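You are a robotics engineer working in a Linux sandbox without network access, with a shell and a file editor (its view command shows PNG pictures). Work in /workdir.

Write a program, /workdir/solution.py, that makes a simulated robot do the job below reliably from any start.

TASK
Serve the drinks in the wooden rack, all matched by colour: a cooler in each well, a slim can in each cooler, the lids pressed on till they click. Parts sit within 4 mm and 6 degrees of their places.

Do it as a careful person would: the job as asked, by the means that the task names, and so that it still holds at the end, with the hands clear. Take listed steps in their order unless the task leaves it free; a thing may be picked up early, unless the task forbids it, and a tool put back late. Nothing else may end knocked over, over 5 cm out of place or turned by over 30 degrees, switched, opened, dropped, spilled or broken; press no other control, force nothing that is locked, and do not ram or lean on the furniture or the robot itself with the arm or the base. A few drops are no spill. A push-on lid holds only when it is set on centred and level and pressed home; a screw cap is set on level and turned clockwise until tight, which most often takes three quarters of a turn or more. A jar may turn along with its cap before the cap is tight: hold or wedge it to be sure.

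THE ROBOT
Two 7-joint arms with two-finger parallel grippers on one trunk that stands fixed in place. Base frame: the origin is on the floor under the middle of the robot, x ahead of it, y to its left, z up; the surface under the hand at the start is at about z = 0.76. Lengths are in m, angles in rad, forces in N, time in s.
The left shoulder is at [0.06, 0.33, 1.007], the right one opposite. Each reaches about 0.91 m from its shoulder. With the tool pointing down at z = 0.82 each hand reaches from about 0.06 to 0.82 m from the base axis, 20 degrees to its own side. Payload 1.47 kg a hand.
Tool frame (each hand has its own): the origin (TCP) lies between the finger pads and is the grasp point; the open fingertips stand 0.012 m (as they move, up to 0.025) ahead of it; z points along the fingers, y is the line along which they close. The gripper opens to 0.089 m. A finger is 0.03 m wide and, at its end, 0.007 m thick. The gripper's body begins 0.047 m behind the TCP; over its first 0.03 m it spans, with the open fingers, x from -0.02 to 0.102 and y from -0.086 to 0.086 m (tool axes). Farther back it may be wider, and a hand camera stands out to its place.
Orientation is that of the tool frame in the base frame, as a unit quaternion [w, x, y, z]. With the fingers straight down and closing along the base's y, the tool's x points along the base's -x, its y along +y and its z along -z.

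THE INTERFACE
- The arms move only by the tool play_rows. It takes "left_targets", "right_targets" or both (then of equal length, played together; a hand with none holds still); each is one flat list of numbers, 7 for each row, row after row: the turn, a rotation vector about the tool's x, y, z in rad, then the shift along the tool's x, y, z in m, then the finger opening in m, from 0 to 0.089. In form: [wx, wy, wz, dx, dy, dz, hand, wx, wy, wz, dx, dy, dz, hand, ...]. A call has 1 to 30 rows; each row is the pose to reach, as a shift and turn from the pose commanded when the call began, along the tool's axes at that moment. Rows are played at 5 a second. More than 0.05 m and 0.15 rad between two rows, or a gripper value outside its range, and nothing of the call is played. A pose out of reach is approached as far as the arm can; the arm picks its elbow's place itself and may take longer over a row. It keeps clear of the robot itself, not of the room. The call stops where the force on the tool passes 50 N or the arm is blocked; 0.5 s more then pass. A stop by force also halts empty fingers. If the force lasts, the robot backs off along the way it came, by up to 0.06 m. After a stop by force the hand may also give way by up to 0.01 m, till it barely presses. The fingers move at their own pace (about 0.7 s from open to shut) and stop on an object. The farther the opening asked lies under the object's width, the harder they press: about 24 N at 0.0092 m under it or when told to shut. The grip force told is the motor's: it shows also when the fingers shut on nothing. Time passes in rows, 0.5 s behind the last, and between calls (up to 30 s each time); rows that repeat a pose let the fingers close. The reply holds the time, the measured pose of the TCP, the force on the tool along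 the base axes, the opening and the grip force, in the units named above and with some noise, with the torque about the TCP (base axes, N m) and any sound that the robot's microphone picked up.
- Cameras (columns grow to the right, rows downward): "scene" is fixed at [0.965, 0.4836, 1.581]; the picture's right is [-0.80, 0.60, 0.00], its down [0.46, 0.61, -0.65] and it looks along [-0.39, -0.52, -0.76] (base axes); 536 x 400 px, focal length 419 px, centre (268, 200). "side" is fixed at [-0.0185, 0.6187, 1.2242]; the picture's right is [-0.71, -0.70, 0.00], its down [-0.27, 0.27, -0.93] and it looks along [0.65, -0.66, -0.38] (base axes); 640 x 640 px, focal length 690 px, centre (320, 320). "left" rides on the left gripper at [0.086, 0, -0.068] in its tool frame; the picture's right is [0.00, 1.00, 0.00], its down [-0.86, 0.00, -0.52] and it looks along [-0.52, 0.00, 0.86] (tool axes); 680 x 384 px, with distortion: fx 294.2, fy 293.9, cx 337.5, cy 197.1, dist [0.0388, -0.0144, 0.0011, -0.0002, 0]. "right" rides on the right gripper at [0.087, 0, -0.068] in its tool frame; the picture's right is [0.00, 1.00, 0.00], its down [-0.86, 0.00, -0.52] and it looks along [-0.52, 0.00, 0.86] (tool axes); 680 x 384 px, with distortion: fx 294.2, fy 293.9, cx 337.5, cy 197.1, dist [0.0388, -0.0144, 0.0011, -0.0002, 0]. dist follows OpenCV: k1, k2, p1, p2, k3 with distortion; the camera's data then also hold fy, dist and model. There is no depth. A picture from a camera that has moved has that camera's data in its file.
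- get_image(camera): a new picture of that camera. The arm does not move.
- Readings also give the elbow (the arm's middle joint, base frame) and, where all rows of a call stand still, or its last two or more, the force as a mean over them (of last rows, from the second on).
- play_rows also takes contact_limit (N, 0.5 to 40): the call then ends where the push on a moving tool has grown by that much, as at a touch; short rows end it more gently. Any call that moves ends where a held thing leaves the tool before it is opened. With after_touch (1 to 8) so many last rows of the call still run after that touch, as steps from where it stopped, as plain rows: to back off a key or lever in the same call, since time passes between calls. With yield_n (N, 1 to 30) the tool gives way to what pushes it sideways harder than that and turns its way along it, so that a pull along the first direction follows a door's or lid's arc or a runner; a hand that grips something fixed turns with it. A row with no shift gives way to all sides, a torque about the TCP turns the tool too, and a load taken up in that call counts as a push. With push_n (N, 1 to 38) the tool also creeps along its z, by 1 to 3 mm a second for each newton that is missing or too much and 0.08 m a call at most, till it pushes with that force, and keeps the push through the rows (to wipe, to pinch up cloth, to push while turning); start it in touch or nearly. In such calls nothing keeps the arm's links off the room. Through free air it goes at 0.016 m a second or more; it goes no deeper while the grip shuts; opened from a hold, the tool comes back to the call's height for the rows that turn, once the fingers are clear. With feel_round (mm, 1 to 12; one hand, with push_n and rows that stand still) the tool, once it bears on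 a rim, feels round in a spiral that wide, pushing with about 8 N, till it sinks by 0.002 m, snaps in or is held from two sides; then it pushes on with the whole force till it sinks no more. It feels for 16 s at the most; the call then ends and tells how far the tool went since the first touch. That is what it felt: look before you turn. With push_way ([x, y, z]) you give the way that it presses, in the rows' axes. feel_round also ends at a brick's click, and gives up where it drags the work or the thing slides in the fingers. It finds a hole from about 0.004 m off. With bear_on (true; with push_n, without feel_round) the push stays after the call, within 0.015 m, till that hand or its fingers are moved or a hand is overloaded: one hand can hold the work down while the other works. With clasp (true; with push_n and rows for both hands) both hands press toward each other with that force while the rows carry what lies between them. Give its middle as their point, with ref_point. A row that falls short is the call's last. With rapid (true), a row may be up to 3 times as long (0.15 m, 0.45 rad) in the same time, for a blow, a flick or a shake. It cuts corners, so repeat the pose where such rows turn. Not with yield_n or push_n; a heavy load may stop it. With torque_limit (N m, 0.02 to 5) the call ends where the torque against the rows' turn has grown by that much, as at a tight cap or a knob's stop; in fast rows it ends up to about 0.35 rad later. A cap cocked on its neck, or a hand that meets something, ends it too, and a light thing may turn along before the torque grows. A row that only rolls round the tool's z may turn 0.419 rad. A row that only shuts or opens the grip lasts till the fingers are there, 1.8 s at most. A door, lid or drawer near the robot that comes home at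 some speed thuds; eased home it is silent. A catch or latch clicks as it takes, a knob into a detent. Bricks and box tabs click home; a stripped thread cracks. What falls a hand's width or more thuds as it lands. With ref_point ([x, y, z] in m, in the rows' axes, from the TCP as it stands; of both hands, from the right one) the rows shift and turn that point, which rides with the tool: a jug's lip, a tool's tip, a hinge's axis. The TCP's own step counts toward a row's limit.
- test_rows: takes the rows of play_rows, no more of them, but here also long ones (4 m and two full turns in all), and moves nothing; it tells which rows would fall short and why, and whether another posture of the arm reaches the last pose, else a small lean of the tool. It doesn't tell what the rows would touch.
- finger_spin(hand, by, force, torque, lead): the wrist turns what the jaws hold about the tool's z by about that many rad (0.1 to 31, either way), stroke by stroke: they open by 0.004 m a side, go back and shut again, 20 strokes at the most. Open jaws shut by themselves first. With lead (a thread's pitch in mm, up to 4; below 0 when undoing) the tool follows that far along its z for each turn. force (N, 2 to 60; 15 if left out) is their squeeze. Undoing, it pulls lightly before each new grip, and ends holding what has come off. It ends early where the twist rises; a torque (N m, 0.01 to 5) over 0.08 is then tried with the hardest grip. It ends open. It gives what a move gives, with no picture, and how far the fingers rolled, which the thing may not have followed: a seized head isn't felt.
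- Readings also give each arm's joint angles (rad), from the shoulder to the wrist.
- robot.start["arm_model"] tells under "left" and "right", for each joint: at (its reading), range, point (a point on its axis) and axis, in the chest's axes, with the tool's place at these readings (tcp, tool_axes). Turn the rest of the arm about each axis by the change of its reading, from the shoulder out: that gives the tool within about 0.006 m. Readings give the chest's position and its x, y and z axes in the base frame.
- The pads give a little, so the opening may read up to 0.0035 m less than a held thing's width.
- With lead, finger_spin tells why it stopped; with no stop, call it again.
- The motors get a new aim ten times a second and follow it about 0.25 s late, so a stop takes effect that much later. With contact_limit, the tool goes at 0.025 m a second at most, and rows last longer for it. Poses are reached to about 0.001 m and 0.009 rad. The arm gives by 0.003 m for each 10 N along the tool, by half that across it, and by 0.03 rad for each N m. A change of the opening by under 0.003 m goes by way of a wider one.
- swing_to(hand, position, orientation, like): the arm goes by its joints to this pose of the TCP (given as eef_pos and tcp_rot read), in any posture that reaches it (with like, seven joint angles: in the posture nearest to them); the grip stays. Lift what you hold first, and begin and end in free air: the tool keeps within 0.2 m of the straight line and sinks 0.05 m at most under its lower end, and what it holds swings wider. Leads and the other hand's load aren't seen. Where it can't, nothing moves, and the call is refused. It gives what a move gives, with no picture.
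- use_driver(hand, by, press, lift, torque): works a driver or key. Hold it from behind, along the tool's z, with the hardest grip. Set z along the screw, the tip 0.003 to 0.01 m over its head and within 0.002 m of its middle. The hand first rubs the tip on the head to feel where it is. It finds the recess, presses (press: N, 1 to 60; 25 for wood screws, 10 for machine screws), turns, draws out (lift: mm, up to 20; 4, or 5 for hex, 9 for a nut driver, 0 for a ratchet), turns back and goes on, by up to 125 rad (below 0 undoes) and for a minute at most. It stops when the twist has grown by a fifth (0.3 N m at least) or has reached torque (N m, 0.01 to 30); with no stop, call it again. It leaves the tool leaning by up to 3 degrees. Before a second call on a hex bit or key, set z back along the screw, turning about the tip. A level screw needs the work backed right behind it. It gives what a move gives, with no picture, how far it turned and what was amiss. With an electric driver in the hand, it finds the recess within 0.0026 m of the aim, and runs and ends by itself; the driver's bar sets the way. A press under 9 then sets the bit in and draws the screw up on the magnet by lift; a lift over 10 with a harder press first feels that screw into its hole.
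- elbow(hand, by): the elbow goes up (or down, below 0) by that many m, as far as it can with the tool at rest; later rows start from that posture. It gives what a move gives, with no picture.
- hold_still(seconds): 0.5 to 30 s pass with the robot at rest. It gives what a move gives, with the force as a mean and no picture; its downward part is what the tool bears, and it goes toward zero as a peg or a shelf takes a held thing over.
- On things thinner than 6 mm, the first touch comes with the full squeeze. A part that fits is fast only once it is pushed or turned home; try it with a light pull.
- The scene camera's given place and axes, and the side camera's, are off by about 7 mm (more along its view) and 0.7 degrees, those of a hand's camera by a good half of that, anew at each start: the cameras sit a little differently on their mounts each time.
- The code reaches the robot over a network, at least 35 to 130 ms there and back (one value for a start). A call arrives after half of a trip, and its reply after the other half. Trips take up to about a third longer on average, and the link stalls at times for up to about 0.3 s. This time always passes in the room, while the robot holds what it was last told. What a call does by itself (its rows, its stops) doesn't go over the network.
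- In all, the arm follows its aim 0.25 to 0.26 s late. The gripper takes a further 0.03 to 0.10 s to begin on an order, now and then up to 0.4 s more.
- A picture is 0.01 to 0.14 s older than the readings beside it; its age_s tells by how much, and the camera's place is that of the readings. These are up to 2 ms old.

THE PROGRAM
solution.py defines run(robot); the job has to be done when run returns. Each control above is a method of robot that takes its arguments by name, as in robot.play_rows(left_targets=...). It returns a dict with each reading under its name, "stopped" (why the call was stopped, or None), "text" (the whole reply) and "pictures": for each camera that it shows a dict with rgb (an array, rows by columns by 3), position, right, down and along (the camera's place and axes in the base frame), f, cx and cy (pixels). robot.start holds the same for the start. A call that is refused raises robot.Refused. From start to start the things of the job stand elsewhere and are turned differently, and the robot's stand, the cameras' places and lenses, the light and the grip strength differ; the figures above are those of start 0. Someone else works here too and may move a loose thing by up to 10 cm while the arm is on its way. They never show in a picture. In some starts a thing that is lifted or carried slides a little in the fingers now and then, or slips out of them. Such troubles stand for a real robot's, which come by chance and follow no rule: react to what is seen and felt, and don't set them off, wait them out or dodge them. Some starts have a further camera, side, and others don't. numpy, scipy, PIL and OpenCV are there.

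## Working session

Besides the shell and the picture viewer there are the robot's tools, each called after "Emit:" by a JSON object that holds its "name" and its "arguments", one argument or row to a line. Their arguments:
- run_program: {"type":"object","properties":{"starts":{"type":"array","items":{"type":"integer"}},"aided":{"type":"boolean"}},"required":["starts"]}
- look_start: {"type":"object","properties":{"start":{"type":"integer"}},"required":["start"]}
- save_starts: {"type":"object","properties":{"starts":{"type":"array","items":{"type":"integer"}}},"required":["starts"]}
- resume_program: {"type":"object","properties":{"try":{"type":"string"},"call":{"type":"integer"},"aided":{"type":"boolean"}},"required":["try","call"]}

Start 0 reads:
time_s: 0.0
left_eef_pos: [0.4234, 0.1863, 1.0292]
left_tcp_rot: [0.0, 0.0, 1.0, 0.0]
left_force: [1.3, 0.5, -0.1]
left_moment: [0.0, 0.02, -0.01]
left_grip_width: 0.089
left_finger_force: 0.1
left_joint angles: [0.679, -0.307, -0.264, 2.164, -0.082, 1.276, -2.691]
left_elbow: [0.038, 0.3672, 1.303]
right_eef_pos: [0.3642, -0.1438, 1.1096]
right_tcp_rot: [0.0, 0.0, 1.0, 0.0]
right_force: [0.4, 0.4, -0.1]
right_moment: [-0.01, -0.01, -0.01]
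right_grip_width: 0.0886
right_finger_force: 0.0
right_joint angles: [0.997, -0.429, -0.34, 2.021, -0.14, 1.529, -2.449]
right_elbow: [0.0314, -0.4, 1.295]
chest position: [-0.0, 0.0, 1.0069]
chest axes: [[1.0, -0.0002, 0.0], [0.0002, 1.0, 0.0], [0.0, 0.0, 1.0]]
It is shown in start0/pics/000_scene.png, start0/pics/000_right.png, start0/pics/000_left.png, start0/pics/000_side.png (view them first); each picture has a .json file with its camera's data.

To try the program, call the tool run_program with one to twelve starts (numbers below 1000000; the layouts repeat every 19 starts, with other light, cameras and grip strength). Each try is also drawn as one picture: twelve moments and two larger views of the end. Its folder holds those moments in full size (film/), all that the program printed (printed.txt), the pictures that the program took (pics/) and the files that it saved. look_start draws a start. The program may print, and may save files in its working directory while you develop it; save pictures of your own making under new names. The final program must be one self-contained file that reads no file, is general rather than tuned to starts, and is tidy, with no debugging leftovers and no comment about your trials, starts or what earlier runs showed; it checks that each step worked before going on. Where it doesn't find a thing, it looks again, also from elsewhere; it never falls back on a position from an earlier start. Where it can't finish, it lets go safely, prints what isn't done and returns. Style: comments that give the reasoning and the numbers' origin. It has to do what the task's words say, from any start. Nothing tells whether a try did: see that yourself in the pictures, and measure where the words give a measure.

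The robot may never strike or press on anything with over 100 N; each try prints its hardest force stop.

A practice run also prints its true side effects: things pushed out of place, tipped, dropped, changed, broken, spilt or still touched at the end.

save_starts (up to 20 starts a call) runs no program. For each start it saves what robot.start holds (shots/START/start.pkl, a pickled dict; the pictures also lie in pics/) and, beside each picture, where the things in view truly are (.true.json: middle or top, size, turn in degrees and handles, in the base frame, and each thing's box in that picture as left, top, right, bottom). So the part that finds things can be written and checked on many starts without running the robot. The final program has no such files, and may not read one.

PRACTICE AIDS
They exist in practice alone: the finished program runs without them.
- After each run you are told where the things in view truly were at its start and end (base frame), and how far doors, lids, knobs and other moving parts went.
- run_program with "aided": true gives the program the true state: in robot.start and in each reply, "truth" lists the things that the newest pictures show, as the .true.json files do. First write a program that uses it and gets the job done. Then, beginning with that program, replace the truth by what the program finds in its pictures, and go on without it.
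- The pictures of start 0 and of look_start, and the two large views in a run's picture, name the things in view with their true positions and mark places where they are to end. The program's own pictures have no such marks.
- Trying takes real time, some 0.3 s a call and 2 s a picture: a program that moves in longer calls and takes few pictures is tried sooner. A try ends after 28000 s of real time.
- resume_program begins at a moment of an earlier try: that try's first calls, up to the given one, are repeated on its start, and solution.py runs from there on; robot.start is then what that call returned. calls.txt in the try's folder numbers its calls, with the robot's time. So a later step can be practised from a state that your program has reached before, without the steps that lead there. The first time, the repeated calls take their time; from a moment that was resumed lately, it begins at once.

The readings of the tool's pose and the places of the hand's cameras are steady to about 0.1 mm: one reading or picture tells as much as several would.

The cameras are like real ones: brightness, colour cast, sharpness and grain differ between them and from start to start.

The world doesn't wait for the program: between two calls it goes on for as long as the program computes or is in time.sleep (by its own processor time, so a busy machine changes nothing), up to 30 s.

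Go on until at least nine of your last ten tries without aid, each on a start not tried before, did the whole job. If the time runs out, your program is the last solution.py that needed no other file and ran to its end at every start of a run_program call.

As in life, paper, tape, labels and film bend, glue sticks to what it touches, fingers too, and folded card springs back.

```bash
cd /workdir; ls -laR . | head -60; nproc; python3 -c "import numpy, scipy, cv2, PIL; print(numpy.__version__, scipy.__version__, cv2.__version__, PIL.__version__)"; for f in start0/pics/*.json; do echo $f; cat $f; echo; done
```

```text
.:
total 16
drwxr-xr-x  4 agent agent 4096 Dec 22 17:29 .
drwxr-xr-x 22 root  root  4096 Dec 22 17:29 ..
drwxr-xr-x  2 agent agent 4096 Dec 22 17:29 pics
drwxr-xr-x  3 agent agent 4096 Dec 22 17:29 start0

./pics:
total 8
drwxr-xr-x 2 agent agent 4096 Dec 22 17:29 .
drwxr-xr-x 4 agent agent 4096 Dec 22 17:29 ..

./start0:
total 12
drwxr-xr-x 3 agent agent 4096 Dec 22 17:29 .
drwxr-xr-x 4 agent agent 4096 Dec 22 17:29 ..
drwxr-xr-x 2 agent agent 4096 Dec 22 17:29 pics

./start0/pics:
total 1644
drwxr-xr-x 2 agent agent   4096 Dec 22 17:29 .
drwxr-xr-x 3 agent agent   4096 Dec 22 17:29 ..
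-rw-r--r-- 1 agent agent    274 Jan  1  1970 000_left.json
-rw-r--r-- 1 agent agent 345526 Jan  1  1970 000_left.png
-rw-r--r-- 1 agent agent    276 Jan  1  1970 000_right.json
-rw-r--r-- 1 agent agent 338780 Jan  1  1970 000_right.png
-rw-r--r-- 1 agent agent    196 Jan  1  1970 000_scene.json
-rw-r--r-- 1 agent agent 362578 Jan  1  1970 000_scene.png
-rw-r--r-- 1 agent agent    200 Jan  1  1970 000_side.json
-rw-r--r-- 1 agent agent 603117 Jan  1  1970 000_side.png
2
2.3.5 1.16.1 4.12.0 12.3.0
start0/pics/000_left.json
{"position": [0.3378, 0.1858, 1.0974], "right": [-0.0008, 1.0, -0.0007], "down": [0.8554, 0.0011, 0.518], "along": [0.518, -0.0003, -0.8554], "f": 294.2, "cx": 337.5, "cy": 197.1, "fy": 293.9, "dist": [0.0388, -0.0144, 0.0011, -0.0002, 0], "model": "radial", "age_s": 0.079}
start0/pics/000_right.json
{"position": [0.2777, -0.1436, 1.178], "right": [-0.0006, 1.0, -0.0007], "down": [0.8554, 0.0008, 0.5179], "along": [0.5179, -0.0004, -0.8554], "f": 294.2, "cx": 337.5, "cy": 197.1, "fy": 293.9, "dist": [0.0388, -0.0144, 0.0011, -0.0002, 0], "model": "radial", "age_s": 0.088}
start0/pics/000_scene.json
{"position": [0.965, 0.4836, 1.581], "right": [-0.8002, 0.5998, 0.0], "down": [0.4575, 0.6104, -0.6466], "along": [-0.3878, -0.5174, -0.7628], "f": 418.8, "cx": 268.0, "cy": 200.0, "age_s": 0.074}
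start0/pics/000_side.json
{"position": [-0.0185, 0.6187, 1.2242], "right": [-0.7093, -0.7049, 0.0], "down": [-0.2665, 0.2682, -0.9258], "along": [0.6526, -0.6567, -0.3781], "f": 690.4, "cx": 320.0, "cy": 320.0, "age_s": 0.077}
```

View /workdir/start0/pics/000_scene.png

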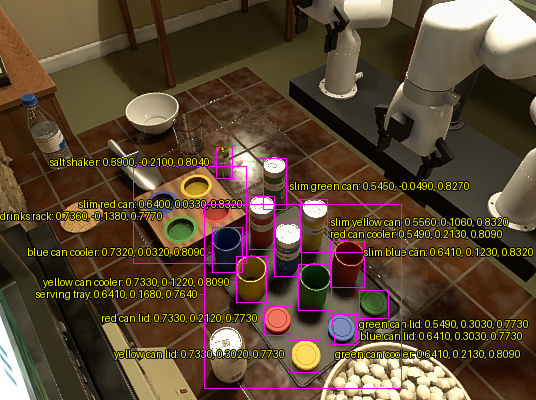

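View /workdir/start0/pics/000_right.png

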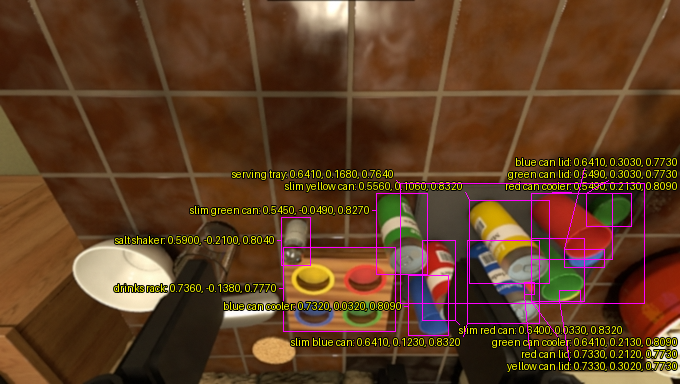

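View /workdir/start0/pics/000_left.png

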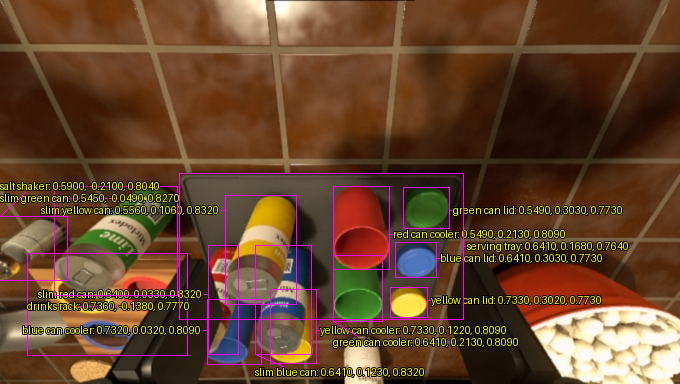

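View /workdir/start0/pics/000_side.png

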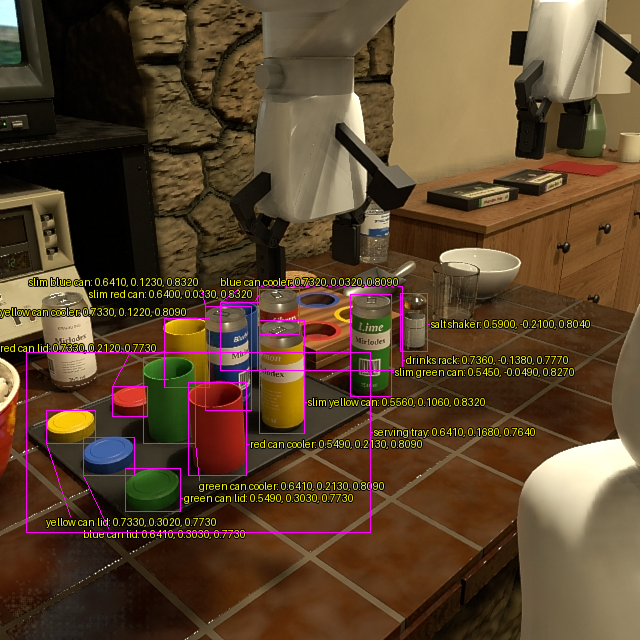

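Emit:
{"name": "save_starts", "arguments": {
  "starts": [0,1,2,3,4,5,6,7,8,9,10,11,12,13,14,15,16,17,18]
}}

```text
shots/0: start.pkl, pics/000_scene.true.json, pics/000_right.true.json, pics/000_left.true.json, pics/000_side.true.json
shots/1: start.pkl, pics/000_scene.true.json, pics/000_right.true.json, pics/000_left.true.json, pics/000_side.true.json
shots/2: start.pkl, pics/000_scene.true.json, pics/000_right.true.json, pics/000_left.true.json, pics/000_side.true.json
shots/3: start.pkl, pics/000_scene.true.json, pics/000_right.true.json, pics/000_left.true.json, pics/000_side.true.json
shots/4: start.pkl, pics/000_scene.true.json, pics/000_right.true.json, pics/000_left.true.json, pics/000_side.true.json
shots/5: start.pkl, pics/000_scene.true.json, pics/000_right.true.json, pics/000_left.true.json, pics/000_side.true.json
shots/6: start.pkl, pics/000_scene.true.json, pics/000_right.true.json, pics/000_left.true.json, pics/000_side.true.json
shots/7: start.pkl, pics/000_scene.true.json, pics/000_right.true.json, pics/000_left.true.json, pics/000_side.true.json
shots/8: start.pkl, pics/000_scene.true.json, pics/000_right.true.json, pics/000_left.true.json, pics/000_side.true.json
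shots/9: start.pkl, pics/000_scene.true.json, pics/000_right.true.json, pics/000_left.true.json, pics/000_side.true.json
shots/10: start.pkl, pics/000_scene.true.json, pics/000_right.true.json, pics/000_left.true.json, pics/000_side.true.json
shots/11: start.pkl, pics/000_scene.true.json, pics/000_right.true.json, pics/000_left.true.json, pics/000_side.true.json
shots/12: start.pkl, pics/000_scene.true.json, pics/000_right.true.json, pics/000_left.true.json, pics/000_side.true.json
shots/13: start.pkl, pics/000_scene.true.json, pics/000_right.true.json, pics/000_left.true.json, pics/000_side.true.json
shots/14: start.pkl, pics/000_scene.true.json, pics/000_right.true.json, pics/000_left.true.json, pics/000_side.true.json
shots/15: start.pkl, pics/000_scene.true.json, pics/000_right.true.json, pics/000_left.true.json, pics/000_side.true.json
shots/16: start.pkl, pics/000_scene.true.json, pics/000_right.true.json, pics/000_left.true.json, pics/000_side.true.json
shots/17: start.pkl, pics/000_scene.true.json, pics/000_right.true.json, pics/000_left.true.json, pics/000_side.true.json
shots/18: start.pkl, pics/000_scene.true.json, pics/000_right.true.json, pics/000_left.true.json, pics/000_side.true.json
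```

```bash
cd /workdir; ls shots/0 shots/0/pics; cat shots/0/pics/000_scene.true.json; python3 -c "
import pickle
s=pickle.load(open('shots/0/start.pkl','rb'))
for k,v in s.items():
    if k!='pictures': print(k, v)
for k,v in s['pictures'].items():
    print(k,{a:(b if a!='rgb' else b.shape) for a,b in v.items()})
"
```

```text
shots/0:
pics
start.pkl

shots/0/pics:
000_left.json
000_left.png
000_left.true.json
000_right.json
000_right.png
000_right.true.json
000_scene.json
000_scene.png
000_scene.true.json
000_side.json
000_side.png
000_side.true.json
{"time_s": 0.0, "things": [{"name": "drinks rack", "centre": [0.736, -0.138, 0.777], "size": [0.2, 0.2, 0.034], "yaw": -91.0, "tilt": 0, "foot_top_z": [0.76, 0.794], "box": [133, 166, 246, 263]}, {"name": "red can cooler", "centre": [0.549, 0.213, 0.809], "size": [0.061, 0.061, 0.088], "yaw": -90.0, "tilt": 0, "foot_top_z": [0.765, 0.853], "box": [330, 241, 364, 287]}, {"name": "slim red can", "centre": [0.64, 0.033, 0.832], "size": [0.053, 0.053, 0.134], "yaw": -110.0, "tilt": 0, "foot_top_z": [0.765, 0.899], "box": [249, 196, 274, 249]}, {"name": "yellow can cooler", "centre": [0.733, 0.122, 0.809], "size": [0.061, 0.061, 0.088], "yaw": -90.0, "tilt": 0, "foot_top_z": [0.765, 0.853], "box": [236, 256, 266, 302]}, {"name": "slim yellow can", "centre": [0.556, 0.106, 0.832], "size": [0.053, 0.053, 0.134], "yaw": 5.0, "tilt": 0, "foot_top_z": [0.765, 0.899], "box": [300, 199, 327, 252]}, {"name": "green can cooler", "centre": [0.641, 0.213, 0.809], "size": [0.061, 0.061, 0.088], "yaw": -90.0, "tilt": 0, "foot_top_z": [0.765, 0.853], "box": [298, 264, 331, 310]}, {"name": "slim green can", "centre": [0.545, -0.049, 0.827], "size": [0.053, 0.053, 0.134], "yaw": -141.0, "tilt": 0, "foot_top_z": [0.76, 0.894], "box": [263,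 158, 286, 209]}, {"name": "blue can cooler", "centre": [0.732, 0.032, 0.809], "size": [0.061, 0.061, 0.088], "yaw": -90.0, "tilt": 0, "foot_top_z": [0.765, 0.853], "box": [212, 227, 242, 272]}, {"name": "slim blue can", "centre": [0.641, 0.123, 0.832], "size": [0.053, 0.053, 0.134], "yaw": -68.0, "tilt": 0, "foot_top_z": [0.765, 0.899], "box": [274, 223, 301, 276]}, {"name": "red can lid", "centre": [0.733, 0.212, 0.773], "size": [0.056, 0.056, 0.016], "yaw": -90.0, "tilt": 0, "foot_top_z": [0.765, 0.781], "box": [264, 306, 291, 335]}, {"name": "yellow can lid", "centre": [0.733, 0.302, 0.773], "size": [0.056, 0.056, 0.016], "yaw": -90.0, "tilt": 0, "foot_top_z": [0.765, 0.781], "box": [291, 340, 321, 372]}, {"name": "green can lid", "centre": [0.549, 0.303, 0.773], "size": [0.056, 0.056, 0.016], "yaw": -90.0, "tilt": 0, "foot_top_z": [0.765, 0.781], "box": [359, 290, 388, 318]}, {"name": "blue can lid", "centre": [0.641, 0.303, 0.773], "size": [0.056, 0.056, 0.016], "yaw": -90.0, "tilt": 0, "foot_top_z": [0.765, 0.781], "box": [327, 314, 356, 344]}, {"name": "serving tray", "centre": [0.641, 0.168, 0.764], "size": [0.355, 0.275, 0.009], "yaw": -90.0, "tilt": 0, "foot_top_z": [0.76, 0.769], "box": [204, 204, 401, 388]}, {"name": "salt shaker", "centre": [0.59, -0.21, 0.804], "size": [0.042, 0.042, 0.088], "yaw": -90.0, "tilt": 0, "foot_top_z": [0.76, 0.848], "box": [216, 147, 232, 178]}]}stopped None
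text time_s: 0.0
left_eef_pos: [0.4234, 0.1863, 1.0292]
left_tcp_rot: [0.0, 0.0, 1.0, 0.0]
left_force: [1.3, 0.5, -0.1]
left_moment: [0.0, 0.02, -0.01]
left_grip_width: 0.089
left_finger_force: 0.1
left_joint angles: [0.679, -0.307, -0.264, 2.164, -0.082, 1.276, -2.691]
left_elbow: [0.038, 0.3672, 1.303]
right_eef_pos: [0.3642, -0.1438, 1.1096]
right_tcp_rot: [0.0, 0.0, 1.0, 0.0]
right_force: [0.4, 0.4, -0.1]
right_moment: [-0.01, -0.01, -0.01]
right_grip_width: 0.0886
right_finger_force: 0.0
right_joint angles: [0.997, -0.429, -0.34, 2.021, -0.14, 1.529, -2.449]
right_elbow: [0.0314, -0.4, 1.295]
chest position: [-0.0, 0.0, 1.0069]
chest axes: [[1.0, -0.0002, 0.0], [0.0002, 1.0, 0.0], [0.0, 0.0, 1.0]]
time_s 0.0
left_eef_pos [0.4234, 0.1863, 1.0292]
left_tcp_rot [0.0, 0.0, 1.0, 0.0]
left_force [1.3, 0.5, -0.1]
left_moment [0.0, 0.02, -0.01]
left_grip_width 0.089
left_finger_force 0.1
left_joint angles [0.679, -0.307, -0.264, 2.164, -0.082, 1.276, -2.691]
left_elbow [0.038, 0.3672, 1.303]
right_eef_pos [0.3642, -0.1438, 1.1096]
right_tcp_rot [0.0, 0.0, 1.0, 0.0]
right_force [0.4, 0.4, -0.1]
right_moment [-0.01, -0.01, -0.01]
right_grip_width 0.0886
right_finger_force 0.0
right_joint angles [0.997, -0.429, -0.34, 2.021, -0.14, 1.529, -2.449]
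right_elbow [0.0314, -0.4, 1.295]
chest position [-0.0, 0.0, 1.0069]
chest axes [[1.0, -0.0002, 0.0], [0.0002, 1.0, 0.0], [0.0, 0.0, 1.0]]
arm_model {'left': {'at': [0.67823, -0.30788, -0.26407, 2.16386, -0.08273, 1.27653, -2.69165], 'range': [[-3.05433, 3.05433], [-2.02458, 2.05949], [-3.05433, 3.05433], [-0.05236, 3.15905], [-3.05433, 3.05433], [-1.65806, 3.10669], [-3.05433, 3.05433]], 'point': [[0.06, 0.33, 0.0], [0.06, 0.33, 0.0], [-0.0091, 0.3857, 0.2792], [0.0371, 0.3661, 0.2946], [0.3552, 0.2195, 0.2691], [0.3552, 0.2195, 0.2691], [0.4236, 0.1865, 0.1721]], 'axis': [[0.0, 0.0, -1.0], [0.6274, 0.7787, 0.0], [0.236, -0.1902, -0.953], [0.4119, 0.9078, -0.0791], [-0.8617, 0.4163, 0.2901], [0.435, 0.9004, 0.0], [0.0001, -0.0001, 1.0]], 'slides': [False, False, False, False, False, False, False], 'tcp': [0.4236, 0.1865, 0.0223], 'tool_axes': [[-1.0, 0.0001, 0.0001], [0.0001, 1.0, 0.0001], [-0.0001, 0.0001, -1.0]]}, 'right': {'at': [0.99711, -0.4297, -0.34016, 2.02092, -0.13945, 1.52891, -2.44957], 'range': [[-3.05433, 3.05433], [-2.02458, 2.05949], [-3.05433, 3.05433], [-0.05236, 3.15905], [-3.05433, 3.05433], [-1.65806, 3.10669], [-3.05433, 3.05433]], 'point': [[0.06, -0.33, 0.0], [0.06, -0.33, 0.0], [-0.0062, -0.4325, 0.2664], [0.0329, -0.4042, 0.287], [0.3058, -0.1922, 0.3493], [0.3058, -0.1922, 0.3493], [0.3643, -0.1437, 0.2523]], 'axis': [[0.0, 0.0, 1.0], [-0.8399, 0.5427, 0.0], [-0.2261, -0.3499, 0.9091], [-0.6272, 0.7663, 0.1389], [0.7694, 0.6374, -0.0419], [-0.6379, 0.7701, 0.0], [0.0, 0.0001, -1.0]], 'slides': [False, False, False, False, False, False, False], 'tcp': [0.3643, -0.1437, 0.1025], 'tool_axes': [[-1.0, 0.0003, 0.0], [0.0003, 1.0, 0.0001], [0.0, 0.0001, -1.0]]}}
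scene {'position': array([0.965 , 0.4836, 1.581 ]), 'right': array([-0.8002,  0.5998,  0.    ]), 'down': array([ 0.4575,  0.6104, -0.6466]), 'along': array([-0.3878, -0.5174, -0.7628]), 'f': 418.8, 'cx': 268.0, 'cy': 200.0, 'age_s': 0.074, 'rgb': (400, 536, 3)}
right {'position': array([ 0.2777, -0.1436,  1.178 ]), 'right': array([-6.e-04,  1.e+00, -7.e-04]), 'down': array([8.554e-01, 8.000e-04, 5.179e-01]), 'along': array([ 5.179e-01, -4.000e-04, -8.554e-01]), 'f': 294.2, 'cx': 337.5, 'cy': 197.1, 'fy': 293.9, 'dist': array([ 0.0388, -0.0144,  0.0011, -0.0002,  0.    ]), 'model': 'radial', 'age_s': 0.088, 'rgb': (384, 680, 3)}
left {'position': array([0.3378, 0.1858, 1.0974]), 'right': array([-8.e-04,  1.e+00, -7.e-04]), 'down': array([0.8554, 0.0011, 0.518 ]), 'along': array([ 5.180e-01, -3.000e-04, -8.554e-01]), 'f': 294.2, 'cx': 337.5, 'cy': 197.1, 'fy': 293.9, 'dist': array([ 0.0388, -0.0144,  0.0011, -0.0002,  0.    ]), 'model': 'radial', 'age_s': 0.079, 'rgb': (384, 680, 3)}
side {'position': array([-0.0185,  0.6187,  1.2242]), 'right': array([-0.7093, -0.7049,  0.    ]), 'down': array([-0.2665,  0.2682, -0.9258]), 'along': array([ 0.6526, -0.6567, -0.3781]), 'f': 690.4, 'cx': 320.0, 'cy': 320.0, 'age_s': 0.077, 'rgb': (640, 640, 3)}
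```

```bash
cd /workdir; mkdir -p dev; cat > dev/summ.py <<'E'
import pickle, json, glob
for s in range(19):
    st=pickle.load(open(f'shots/{s}/start.pkl','rb'))
    T={}
    for f in glob.glob(f'shots/{s}/pics/*.true.json'):
        for t in json.load(open(f))['things']: T[t['name']]=t
    print('==',s,list(st['pictures']), st['left_eef_pos'], st['right_eef_pos'], st['chest position'], st['pictures']['scene']['position'])
    print('  ','; '.join(f"{n.replace('slim ','').replace('can cooler','C').replace('can lid','L')} {t['centre'][0]:.3f},{t['centre'][1]:.3f}"+(f" sz{t['size']} y{t['yaw']} z{t['foot_top_z']}" if not ('can' in n) else '') for n,t in sorted(T.items())))
    print('  sizes', set((n.split()[-1],tuple(t['size']),tuple(t['foot_top_z'])) for n,t in T.items() if 'can' in n))
E
python3 dev/summ.py
python3 -c "
from PIL import Image
ims=[Image.open(f'shots/{s}/pics/000_scene.png') for s in range(19)]
print([i.size for i in ims])
for k in range(2):
    W=Image.new('RGB',(536*3,400*3))
    for i,im in enumerate(ims[1+k*9:1+k*9+9]): W.paste(im,((i%3)*536,(i//3)*400))
    W.save(f'dev/m{k}.png')
"
```

```text
== 0 ['scene', 'right', 'left', 'side'] [0.4234, 0.1863, 1.0292] [0.3642, -0.1438, 1.1096] [-0.0, 0.0, 1.0069] [0.965  0.4836 1.581 ]
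   blue C 0.732,0.032; blue L 0.641,0.303; drinks rack 0.736,-0.138 sz[0.2, 0.2, 0.034] y-91.0 z[0.76, 0.794]; green C 0.641,0.213; green L 0.549,0.303; red C 0.549,0.213; red L 0.733,0.212; salt shaker 0.590,-0.210 sz[0.042, 0.042, 0.088] y-90.0 z[0.76, 0.848]; serving tray 0.641,0.168 sz[0.355, 0.275, 0.009] y-90.0 z[0.76, 0.769]; blue can 0.641,0.123; green can 0.545,-0.049; red can 0.640,0.033; yellow can 0.556,0.106; yellow C 0.733,0.122; yellow L 0.733,0.302
  sizes {('cooler', (0.061, 0.061, 0.088), (0.765, 0.853)), ('can', (0.053, 0.053, 0.134), (0.76, 0.894)), ('lid', (0.056, 0.056, 0.016), (0.765, 0.781)), ('can', (0.053, 0.053, 0.134), (0.765, 0.899))}
== 1 ['scene', 'right', 'left', 'side'] [0.3273, 0.6283, 1.1173] [0.48, -0.1036, 1.0475] [0.0001, -0.0001, 1.0069] [ 0.775  -0.393   1.6914]
   blue C 0.747,0.025; blue L 0.655,0.295; drinks rack 0.745,-0.130 sz[0.2, 0.2, 0.034] y-90.0 z[0.76, 0.794]; green C 0.655,0.205; green L 0.563,0.295; red C 0.563,0.205; red L 0.747,0.205; salt shaker 0.590,-0.210 sz[0.042, 0.042, 0.088] y-90.0 z[0.76, 0.848]; serving tray 0.655,0.160 sz[0.355, 0.275, 0.009] y-90.0 z[0.76, 0.769]; blue can 0.655,0.115; green can 0.563,0.025; red can 0.590,-0.057; yellow can 0.563,0.115; tumbler 0.610,-0.350 sz[0.08, 0.078, 0.092] y-90.0 z[0.76, 0.852]; yellow C 0.747,0.115; yellow L 0.747,0.295
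  sizes {('cooler', (0.061, 0.061, 0.088), (0.765, 0.853)), ('can', (0.053, 0.053, 0.134), (0.76, 0.894)), ('lid', (0.056, 0.056, 0.016), (0.765, 0.781)), ('can', (0.053, 0.053, 0.134), (0.765, 0.899))}
== 2 ['scene', 'right', 'left', 'side'] [0.4197, 0.1952, 1.0131] [0.4402, -0.1431, 1.0492] [-0.0, 0.0002, 1.0071] [0.7517 0.5436 1.5796]
   blue C 0.720,0.022; blue L 0.628,0.247; drinks rack 0.735,-0.188 sz[0.2, 0.2, 0.034] y-91.0 z[0.76, 0.794]; green C 0.627,0.157; green L 0.536,0.247; red C 0.535,0.157; red L 0.719,0.156; salt shaker 0.590,-0.260 sz[0.042, 0.042, 0.088] y-90.0 z[0.76, 0.848]; serving tray 0.626,0.112 sz[0.355, 0.275, 0.009] y-91.0 z[0.76, 0.769]; blue can 0.626,0.067; green can 0.533,-0.022; red can 0.625,-0.023; yellow can 0.534,0.067; tumbler 0.610,-0.400 sz[0.08, 0.078, 0.092] y-90.0 z[0.76, 0.852]; yellow C 0.847,0.043; yellow L 0.720,0.246
  sizes {('cooler', (0.061, 0.061, 0.088), (0.765, 0.853)), ('lid', (0.056, 0.056, 0.016), (0.765, 0.781)), ('cooler', (0.061, 0.061, 0.088), (0.76, 0.848)), ('can', (0.053, 0.053, 0.134), (0.765, 0.899))}
== 3 ['scene', 'right', 'left', 'side'] [0.4422, 0.1367, 1.0436] [0.4131, -0.209, 1.0729] [-0.0, 0.0001, 1.007] [ 0.7556 -0.5305  1.6275]
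   blue C 0.887,0.012; blue L 0.634,0.204; drinks rack 0.739,-0.232 sz[0.2, 0.2, 0.034] y-91.0 z[0.76, 0.794]; green C 0.632,0.114; green L 0.542,0.206; red C 0.540,0.116; red L 0.724,0.111; salt shaker 0.590,-0.310 sz[0.042, 0.042, 0.088] y-90.0 z[0.76, 0.848]; serving tray 0.631,0.069 sz[0.355, 0.275, 0.009] y-91.0 z[0.76, 0.769]; blue can 0.629,0.024; green can 0.535,-0.064; red can 0.627,-0.066; yellow can 0.537,0.026; tumbler 0.610,-0.450 sz[0.08, 0.078, 0.092] y-90.0 z[0.76, 0.852]; yellow C 0.721,0.021; yellow L 0.726,0.201
  sizes {('cooler', (0.061, 0.061, 0.088), (0.765, 0.853)), ('lid', (0.056, 0.056, 0.016), (0.765, 0.781)), ('cooler', (0.061, 0.061, 0.088), (0.76, 0.848)), ('can', (0.053, 0.053, 0.134), (0.765, 0.899))}
== 4 ['scene', 'right', 'left', 'side'] [0.3688, 0.3378, 1.0908] [0.3888, -0.0462, 1.0814] [0.0, -0.0, 1.007] [0.2912 0.8443 1.3775]
   blue C 0.743,0.139; blue L 0.648,0.408; drinks rack 0.734,-0.023 sz[0.2, 0.2, 0.034] y-91.0 z[0.76, 0.794]; green C 0.649,0.318; green L 0.556,0.407; red C 0.557,0.317; red L 0.741,0.319; salt shaker 0.590,-0.110 sz[0.042, 0.042, 0.088] y-90.0 z[0.76, 0.848]; serving tray 0.650,0.273 sz[0.355, 0.275, 0.009] y-89.0 z[0.76, 0.769]; blue can 0.650,0.228; green can 0.546,0.124; red can 0.651,0.138; yellow can 0.558,0.227; tumbler 0.610,-0.250 sz[0.08, 0.078, 0.092] y-90.0 z[0.76, 0.852]; yellow C 0.742,0.229; yellow L 0.740,0.409
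  sizes {('cooler', (0.061, 0.061, 0.088), (0.765, 0.853)), ('lid', (0.056, 0.056, 0.016), (0.765, 0.781)), ('can', (0.053, 0.053, 0.134), (0.765, 0.899))}
== 5 ['scene', 'right', 'left', 'side'] [0.4178, 0.1991, 1.0814] [0.4269, -0.1786, 1.0263] [-0.0001, -0.0001, 1.0069] [0.9333 0.5318 1.5337]
   blue C 0.846,0.012; blue L 0.638,0.256; drinks rack 0.755,-0.188 sz[0.2, 0.2, 0.034] y-91.0 z[0.76, 0.794]; green C 0.638,0.166; green L 0.546,0.257; red C 0.546,0.167; red L 0.730,0.166; salt shaker 0.590,-0.260 sz[0.042, 0.042, 0.088] y-90.0 z[0.76, 0.848]; serving tray 0.638,0.121 sz[0.355, 0.275, 0.009] y-90.0 z[0.76, 0.769]; blue can 0.638,0.076; green can 0.546,-0.013; red can 0.677,-0.020; yellow can 0.540,0.093; tumbler 0.610,-0.400 sz[0.08, 0.078, 0.092] y-90.0 z[0.76, 0.852]; yellow C 0.730,0.076; yellow L 0.730,0.256
  sizes {('cooler', (0.061, 0.061, 0.088), (0.765, 0.853)), ('lid', (0.056, 0.056, 0.016), (0.765, 0.781)), ('cooler', (0.061, 0.061, 0.088), (0.76, 0.848)), ('can', (0.053, 0.053, 0.134), (0.765, 0.899))}
== 6 ['scene', 'right', 'left', 'side'] [0.3685, 0.1331, 1.099] [0.4077, -0.2189, 1.0404] [-0.0002, -0.0001, 1.0067] [ 0.7336 -0.5277  1.6336]
   blue C 0.747,-0.075; blue L 0.644,0.195; drinks rack 0.742,-0.235 sz[0.2, 0.2, 0.034] y-91.0 z[0.76, 0.794]; green C 0.644,0.105; green L 0.563,0.195; red C 0.563,0.105; red L 0.733,0.122; salt shaker 0.590,-0.310 sz[0.042, 0.042, 0.088] y-90.0 z[0.76, 0.848]; serving tray 0.655,0.060 sz[0.355, 0.275, 0.009] y-90.0 z[0.76, 0.769]; blue can 0.655,0.015; green can 0.563,-0.075; red can 0.655,-0.075; yellow can 0.563,0.015; tumbler 0.610,-0.450 sz[0.08, 0.078, 0.092] y-90.0 z[0.76, 0.852]; yellow C 0.863,0.000; yellow L 0.747,0.195
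  sizes {('cooler', (0.061, 0.061, 0.088), (0.765, 0.853)), ('lid', (0.056, 0.056, 0.016), (0.765, 0.781)), ('cooler', (0.061, 0.061, 0.088), (0.76, 0.848)), ('can', (0.053, 0.053, 0.134), (0.765, 0.899))}
== 7 ['scene', 'right', 'left', 'side'] [0.3501, 0.6062, 1.0267] [0.4117, -0.2114, 1.0931] [0.0001, 0.0001, 1.0069] [ 0.7254 -0.3927  1.7357]
   blue C 0.874,-0.017; blue L 0.655,0.245; drinks rack 0.728,-0.188 sz[0.2, 0.2, 0.034] y-89.0 z[0.76, 0.794]; green C 0.655,0.155; green L 0.563,0.245; red C 0.563,0.155; red L 0.747,0.155; salt shaker 0.590,-0.260 sz[0.042, 0.042, 0.088] y-90.0 z[0.76, 0.848]; blue can 0.655,0.065; green can 0.545,-0.039; red can 0.655,-0.025; yellow can 0.582,0.061; tumbler 0.610,-0.400 sz[0.08, 0.078, 0.092] y-90.0 z[0.76, 0.852]; yellow C 0.747,0.065; yellow L 0.747,0.245
  sizes {('cooler', (0.061, 0.061, 0.088), (0.765, 0.853)), ('lid', (0.056, 0.056, 0.016), (0.765, 0.781)), ('cooler', (0.061, 0.061, 0.088), (0.76, 0.848)), ('can', (0.053, 0.053, 0.134), (0.765, 0.899))}
== 8 ['scene', 'right', 'left', 'side'] [0.4314, 0.1675, 1.0281] [0.3411, -0.1921, 1.1163] [-0.0, -0.0003, 1.007] [0.6258 0.4802 1.6292]
   blue C 0.736,-0.065; blue L 0.635,0.202; drinks rack 0.745,-0.230 sz[0.2, 0.2, 0.034] y-90.0 z[0.76, 0.794]; green C 0.638,0.112; green L 0.543,0.199; popcorn bowl 0.715,0.387 sz[0.24, 0.24, 0.129] y-90.0 z[0.76, 0.889]; red C 0.546,0.109; red L 0.732,0.120; salt shaker 0.590,-0.310 sz[0.042, 0.042, 0.088] y-90.0 z[0.76, 0.848]; serving tray 0.639,0.067 sz[0.355, 0.275, 0.009] y-88.0 z[0.76, 0.769]; blue can 0.641,0.022; green can 0.557,-0.157; red can 0.644,-0.068; yellow can 0.549,0.019; yellow C 0.733,0.025; yellow L 0.727,0.205
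  sizes {('cooler', (0.061, 0.061, 0.088), (0.765, 0.853)), ('can', (0.053, 0.053, 0.134), (0.76, 0.894)), ('lid', (0.056, 0.056, 0.016), (0.765, 0.781)), ('can', (0.053, 0.053, 0.134), (0.765, 0.899))}
== 9 ['scene', 'right', 'left', 'side'] [0.3478, 0.6086, 1.0768] [0.4207, -0.1935, 1.0613] [-0.0001, -0.0002, 1.0071] [0.7445 0.7667 1.7051]
   blue C 0.747,-0.025; blue L 0.655,0.245; drinks rack 0.745,-0.180 sz[0.2, 0.2, 0.034] y-90.0 z[0.76, 0.794]; green C 0.646,0.153; green L 0.534,0.329; red C 0.563,0.155; red L 0.747,0.155; salt shaker 0.590,-0.260 sz[0.042, 0.042, 0.088] y-90.0 z[0.76, 0.848]; blue can 0.655,0.065; green can 0.563,-0.025; red can 0.655,-0.025; yellow can 0.563,0.065; tumbler 0.610,-0.400 sz[0.08, 0.078, 0.092] y-90.0 z[0.76, 0.852]; yellow C 0.747,0.065; yellow L 0.747,0.245
  sizes {('cooler', (0.061, 0.061, 0.088), (0.765, 0.853)), ('lid', (0.056, 0.056, 0.016), (0.765, 0.781)), ('lid', (0.056, 0.056, 0.016), (0.76, 0.776)), ('can', (0.053, 0.053, 0.134), (0.765, 0.899))}
== 10 ['scene', 'right', 'left', 'side'] [0.462, 0.6538, 1.0926] [0.396, -0.2392, 1.0834] [0.0001, -0.0001, 1.0071] [0.0809 0.926  1.4379]
   blue C 0.722,-0.074; blue L 0.633,0.197; drinks rack 0.755,-0.237 sz[0.2, 0.2, 0.034] y-88.0 z[0.76, 0.794]; green C 0.632,0.107; green L 0.531,0.186; red C 0.540,0.108; red L 0.724,0.106; salt shaker 0.590,-0.310 sz[0.042, 0.042, 0.088] y-90.0 z[0.76, 0.848]; blue can 0.647,0.017; green can 0.539,-0.141; red can 0.630,-0.073; yellow can 0.539,0.018; tumbler 0.610,-0.450 sz[0.08, 0.078, 0.092] y-90.0 z[0.76, 0.852]; yellow C 0.723,0.016; yellow L 0.734,0.186
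  sizes {('cooler', (0.061, 0.061, 0.088), (0.765, 0.853)), ('can', (0.053, 0.053, 0.134), (0.76, 0.894)), ('lid', (0.056, 0.056, 0.016), (0.765, 0.781)), ('can', (0.053, 0.053, 0.134), (0.765, 0.899))}
== 11 ['scene', 'right', 'left', 'side'] [0.4107, 0.2129, 1.0288] [0.4199, -0.1945, 1.0662] [0.0, -0.0, 1.0069] [0.783  0.6357 1.4829]
   blue C 0.858,-0.006; blue L 0.655,0.245; drinks rack 0.742,-0.186 sz[0.2, 0.2, 0.034] y-88.0 z[0.76, 0.794]; green C 0.655,0.155; green L 0.579,0.253; red C 0.563,0.155; red L 0.747,0.155; salt shaker 0.590,-0.260 sz[0.042, 0.042, 0.088] y-90.0 z[0.76, 0.848]; serving tray 0.655,0.110 sz[0.355, 0.275, 0.009] y-90.0 z[0.76, 0.769]; blue can 0.648,0.073; green can 0.563,-0.025; red can 0.655,-0.025; yellow can 0.563,0.065; tumbler 0.610,-0.400 sz[0.08, 0.078, 0.092] y-90.0 z[0.76, 0.852]; yellow C 0.747,0.065; yellow L 0.747,0.245
  sizes {('cooler', (0.061, 0.061, 0.088), (0.765, 0.853)), ('lid', (0.056, 0.056, 0.016), (0.765, 0.781)), ('cooler', (0.061, 0.061, 0.088), (0.76, 0.848)), ('can', (0.053, 0.053, 0.134), (0.765, 0.899))}
== 12 ['scene', 'right', 'left', 'side'] [0.427, 0.1784, 1.0088] [0.4313, -0.1677, 1.0193] [0.0001, 0.0, 1.0072] [ 0.8504 -0.6859  1.893 ]
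   blue C 0.859,-0.013; blue L 0.672,0.247; drinks rack 0.745,-0.180 sz[0.2, 0.2, 0.034] y-90.0 z[0.76, 0.794]; green C 0.655,0.155; green L 0.582,0.251; red C 0.574,0.143; red L 0.747,0.155; salt shaker 0.590,-0.260 sz[0.042, 0.042, 0.088] y-90.0 z[0.76, 0.848]; serving tray 0.655,0.110 sz[0.355, 0.275, 0.009] y-90.0 z[0.76, 0.769]; blue can 0.664,0.057; green can 0.563,-0.025; red can 0.655,-0.025; yellow can 0.563,0.065; tumbler 0.610,-0.400 sz[0.08, 0.078, 0.092] y-90.0 z[0.76, 0.852]; yellow C 0.747,0.065; yellow L 0.747,0.245
  sizes {('cooler', (0.061, 0.061, 0.088), (0.765, 0.853)), ('lid', (0.056, 0.056, 0.016), (0.765, 0.781)), ('cooler', (0.061, 0.061, 0.088), (0.76, 0.848)), ('can', (0.053, 0.053, 0.134), (0.765, 0.899))}
== 13 ['scene', 'right', 'left', 'side'] [0.3522, 0.6039, 1.0453] [0.4277, -0.1772, 1.0645] [-0.0, 0.0001, 1.007] [ 0.7059 -0.4943  1.6707]
   blue C 0.733,-0.020; blue L 0.658,0.248; drinks rack 0.745,-0.182 sz[0.2, 0.2, 0.034] y-90.0 z[0.76, 0.794]; green C 0.644,0.162; green L 0.553,0.253; red C 0.552,0.163; red L 0.719,0.171; salt shaker 0.590,-0.260 sz[0.042, 0.042, 0.088] y-90.0 z[0.76, 0.848]; blue can 0.678,0.084; green can 0.531,-0.027; red can 0.615,-0.004; yellow can 0.550,0.073; tumbler 0.610,-0.400 sz[0.08, 0.078, 0.092] y-90.0 z[0.76, 0.852]; yellow C 0.843,-0.015; yellow L 0.737,0.250
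  sizes {('cooler', (0.061, 0.061, 0.088), (0.765, 0.853)), ('lid', (0.056, 0.056, 0.016), (0.765, 0.781)), ('cooler', (0.061, 0.061, 0.088), (0.76, 0.848)), ('can', (0.053, 0.053, 0.134), (0.765, 0.899))}
== 14 ['scene', 'right', 'left', 'side'] [0.3515, 0.6048, 1.0135] [0.4368, -0.1526, 1.0704] [0.0, 0.0, 1.0071] [ 0.6498 -0.4385  1.7164]
   blue C 0.881,-0.015; blue L 0.661,0.255; drinks rack 0.749,-0.184 sz[0.2, 0.2, 0.034] y-86.0 z[0.76, 0.794]; green C 0.641,0.166; green L 0.551,0.258; popcorn bowl 0.715,0.437 sz[0.24, 0.24, 0.129] y-90.0 z[0.76, 0.889]; red C 0.549,0.168; red L 0.733,0.164; salt shaker 0.590,-0.260 sz[0.042, 0.042, 0.088] y-90.0 z[0.76, 0.848]; blue can 0.639,0.076; green can 0.577,-0.101; red can 0.667,-0.029; yellow can 0.547,0.078; tumbler 0.610,-0.400 sz[0.08, 0.078, 0.092] y-90.0 z[0.76, 0.852]; yellow C 0.731,0.074; yellow L 0.734,0.254
  sizes {('lid', (0.056, 0.056, 0.016), (0.765, 0.781)), ('cooler', (0.061, 0.061, 0.088), (0.765, 0.853)), ('can', (0.053, 0.053, 0.134), (0.76, 0.894)), ('cooler', (0.061, 0.061, 0.088), (0.76, 0.848)), ('can', (0.053, 0.053, 0.134), (0.765, 0.899))}
== 15 ['scene', 'right', 'left', 'side'] [0.4735, 0.2476, 1.0122] [0.4264, -0.1798, 1.0626] [0.0001, -0.0001, 1.0072] [0.8866 0.747  1.5233]
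   blue C 0.747,0.025; blue L 0.655,0.295; drinks rack 0.745,-0.130 sz[0.2, 0.2, 0.034] y-90.0 z[0.76, 0.794]; green C 0.655,0.205; green L 0.541,0.430; red C 0.563,0.278; red L 0.747,0.205; salt shaker 0.590,-0.210 sz[0.042, 0.042, 0.088] y-90.0 z[0.76, 0.848]; serving tray 0.655,0.160 sz[0.355, 0.275, 0.009] y-90.0 z[0.76, 0.769]; blue can 0.655,0.115; green can 0.562,0.043; red can 0.655,0.025; yellow can 0.578,0.141; tumbler 0.610,-0.350 sz[0.08, 0.078, 0.092] y-90.0 z[0.76, 0.852]; yellow C 0.747,0.115; yellow L 0.747,0.295
  sizes {('cooler', (0.061, 0.061, 0.088), (0.765, 0.853)), ('lid', (0.056, 0.056, 0.016), (0.765, 0.781)), ('lid', (0.056, 0.056, 0.016), (0.76, 0.776)), ('can', (0.053, 0.053, 0.134), (0.765, 0.899))}
== 16 ['scene', 'right', 'left', 'side'] [0.4333, 0.1624, 1.045] [0.4172, -0.1997, 1.0346] [0.0, -0.0, 1.0069] [0.8342 0.6175 1.4946]
   blue C 0.733,-0.018; blue L 0.641,0.252; drinks rack 0.743,-0.184 sz[0.2, 0.2, 0.034] y-94.0 z[0.76, 0.794]; green C 0.641,0.162; green L 0.549,0.252; red C 0.549,0.162; red L 0.733,0.162; salt shaker 0.590,-0.260 sz[0.042, 0.042, 0.088] y-90.0 z[0.76, 0.848]; serving tray 0.641,0.117 sz[0.355, 0.275, 0.009] y-90.0 z[0.76, 0.769]; blue can 0.641,0.072; green can 0.556,-0.025; red can 0.641,-0.018; yellow can 0.541,0.058; tumbler 0.610,-0.400 sz[0.08, 0.078, 0.092] y-90.0 z[0.76, 0.852]; yellow C 0.733,0.072; yellow L 0.733,0.252
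  sizes {('cooler', (0.061, 0.061, 0.088), (0.765, 0.853)), ('lid', (0.056, 0.056, 0.016), (0.765, 0.781)), ('can', (0.053, 0.053, 0.134), (0.765, 0.899))}
== 17 ['scene', 'right', 'left', 'side'] [0.3365, 0.2003, 1.1174] [0.4398, -0.1435, 1.0592] [-0.0001, -0.0002, 1.007] [0.3504 0.559  1.5671]
   blue C 0.877,0.025; blue L 0.655,0.295; drinks rack 0.745,-0.130 sz[0.2, 0.2, 0.034] y-90.0 z[0.76, 0.794]; green C 0.655,0.205; green L 0.552,0.299; red C 0.563,0.205; red L 0.747,0.205; salt shaker 0.590,-0.210 sz[0.042, 0.042, 0.088] y-90.0 z[0.76, 0.848]; blue can 0.655,0.115; green can 0.545,0.014; red can 0.655,0.025; yellow can 0.563,0.115; tumbler 0.610,-0.350 sz[0.08, 0.078, 0.092] y-90.0 z[0.76, 0.852]; yellow C 0.747,0.115; yellow L 0.747,0.295
  sizes {('cooler', (0.061, 0.061, 0.088), (0.765, 0.853)), ('lid', (0.056, 0.056, 0.016), (0.765, 0.781)), ('cooler', (0.061, 0.061, 0.088), (0.76, 0.848)), ('can', (0.053, 0.053, 0.134), (0.765, 0.899))}
== 18 ['scene', 'right', 'left', 'side'] [0.331, 0.6249, 1.1124] [0.3715, -0.1239, 1.0831] [0.0001, 0.0001, 1.007] [0.5395 0.9507 1.5629]
   blue C 0.733,0.034; blue L 0.640,0.304; drinks rack 0.745,-0.130 sz[0.2, 0.2, 0.034] y-90.0 z[0.76, 0.794]; green C 0.640,0.214; green L 0.555,0.286; red C 0.548,0.214; red L 0.732,0.214; salt shaker 0.590,-0.210 sz[0.042, 0.042, 0.088] y-90.0 z[0.76, 0.848]; blue can 0.619,0.111; green can 0.549,0.034; red can 0.641,0.034; yellow can 0.549,0.124; tumbler 0.610,-0.350 sz[0.08, 0.078, 0.092] y-90.0 z[0.76, 0.852]; yellow C 0.863,0.043; yellow L 0.732,0.304
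  sizes {('cooler', (0.061, 0.061, 0.088), (0.765, 0.853)), ('lid', (0.056, 0.056, 0.016), (0.765, 0.781)), ('cooler', (0.061, 0.061, 0.088), (0.76, 0.848)), ('can', (0.053, 0.053, 0.134), (0.765, 0.899))}
[(536, 400), (536, 400), (536, 400), (536, 400), (536, 400), (536, 400), (536, 400), (536, 400), (536, 400), (536, 400), (536, 400), (536, 400), (536, 400), (536, 400), (536, 400), (536, 400), (536, 400), (536, 400), (536, 400)]
```

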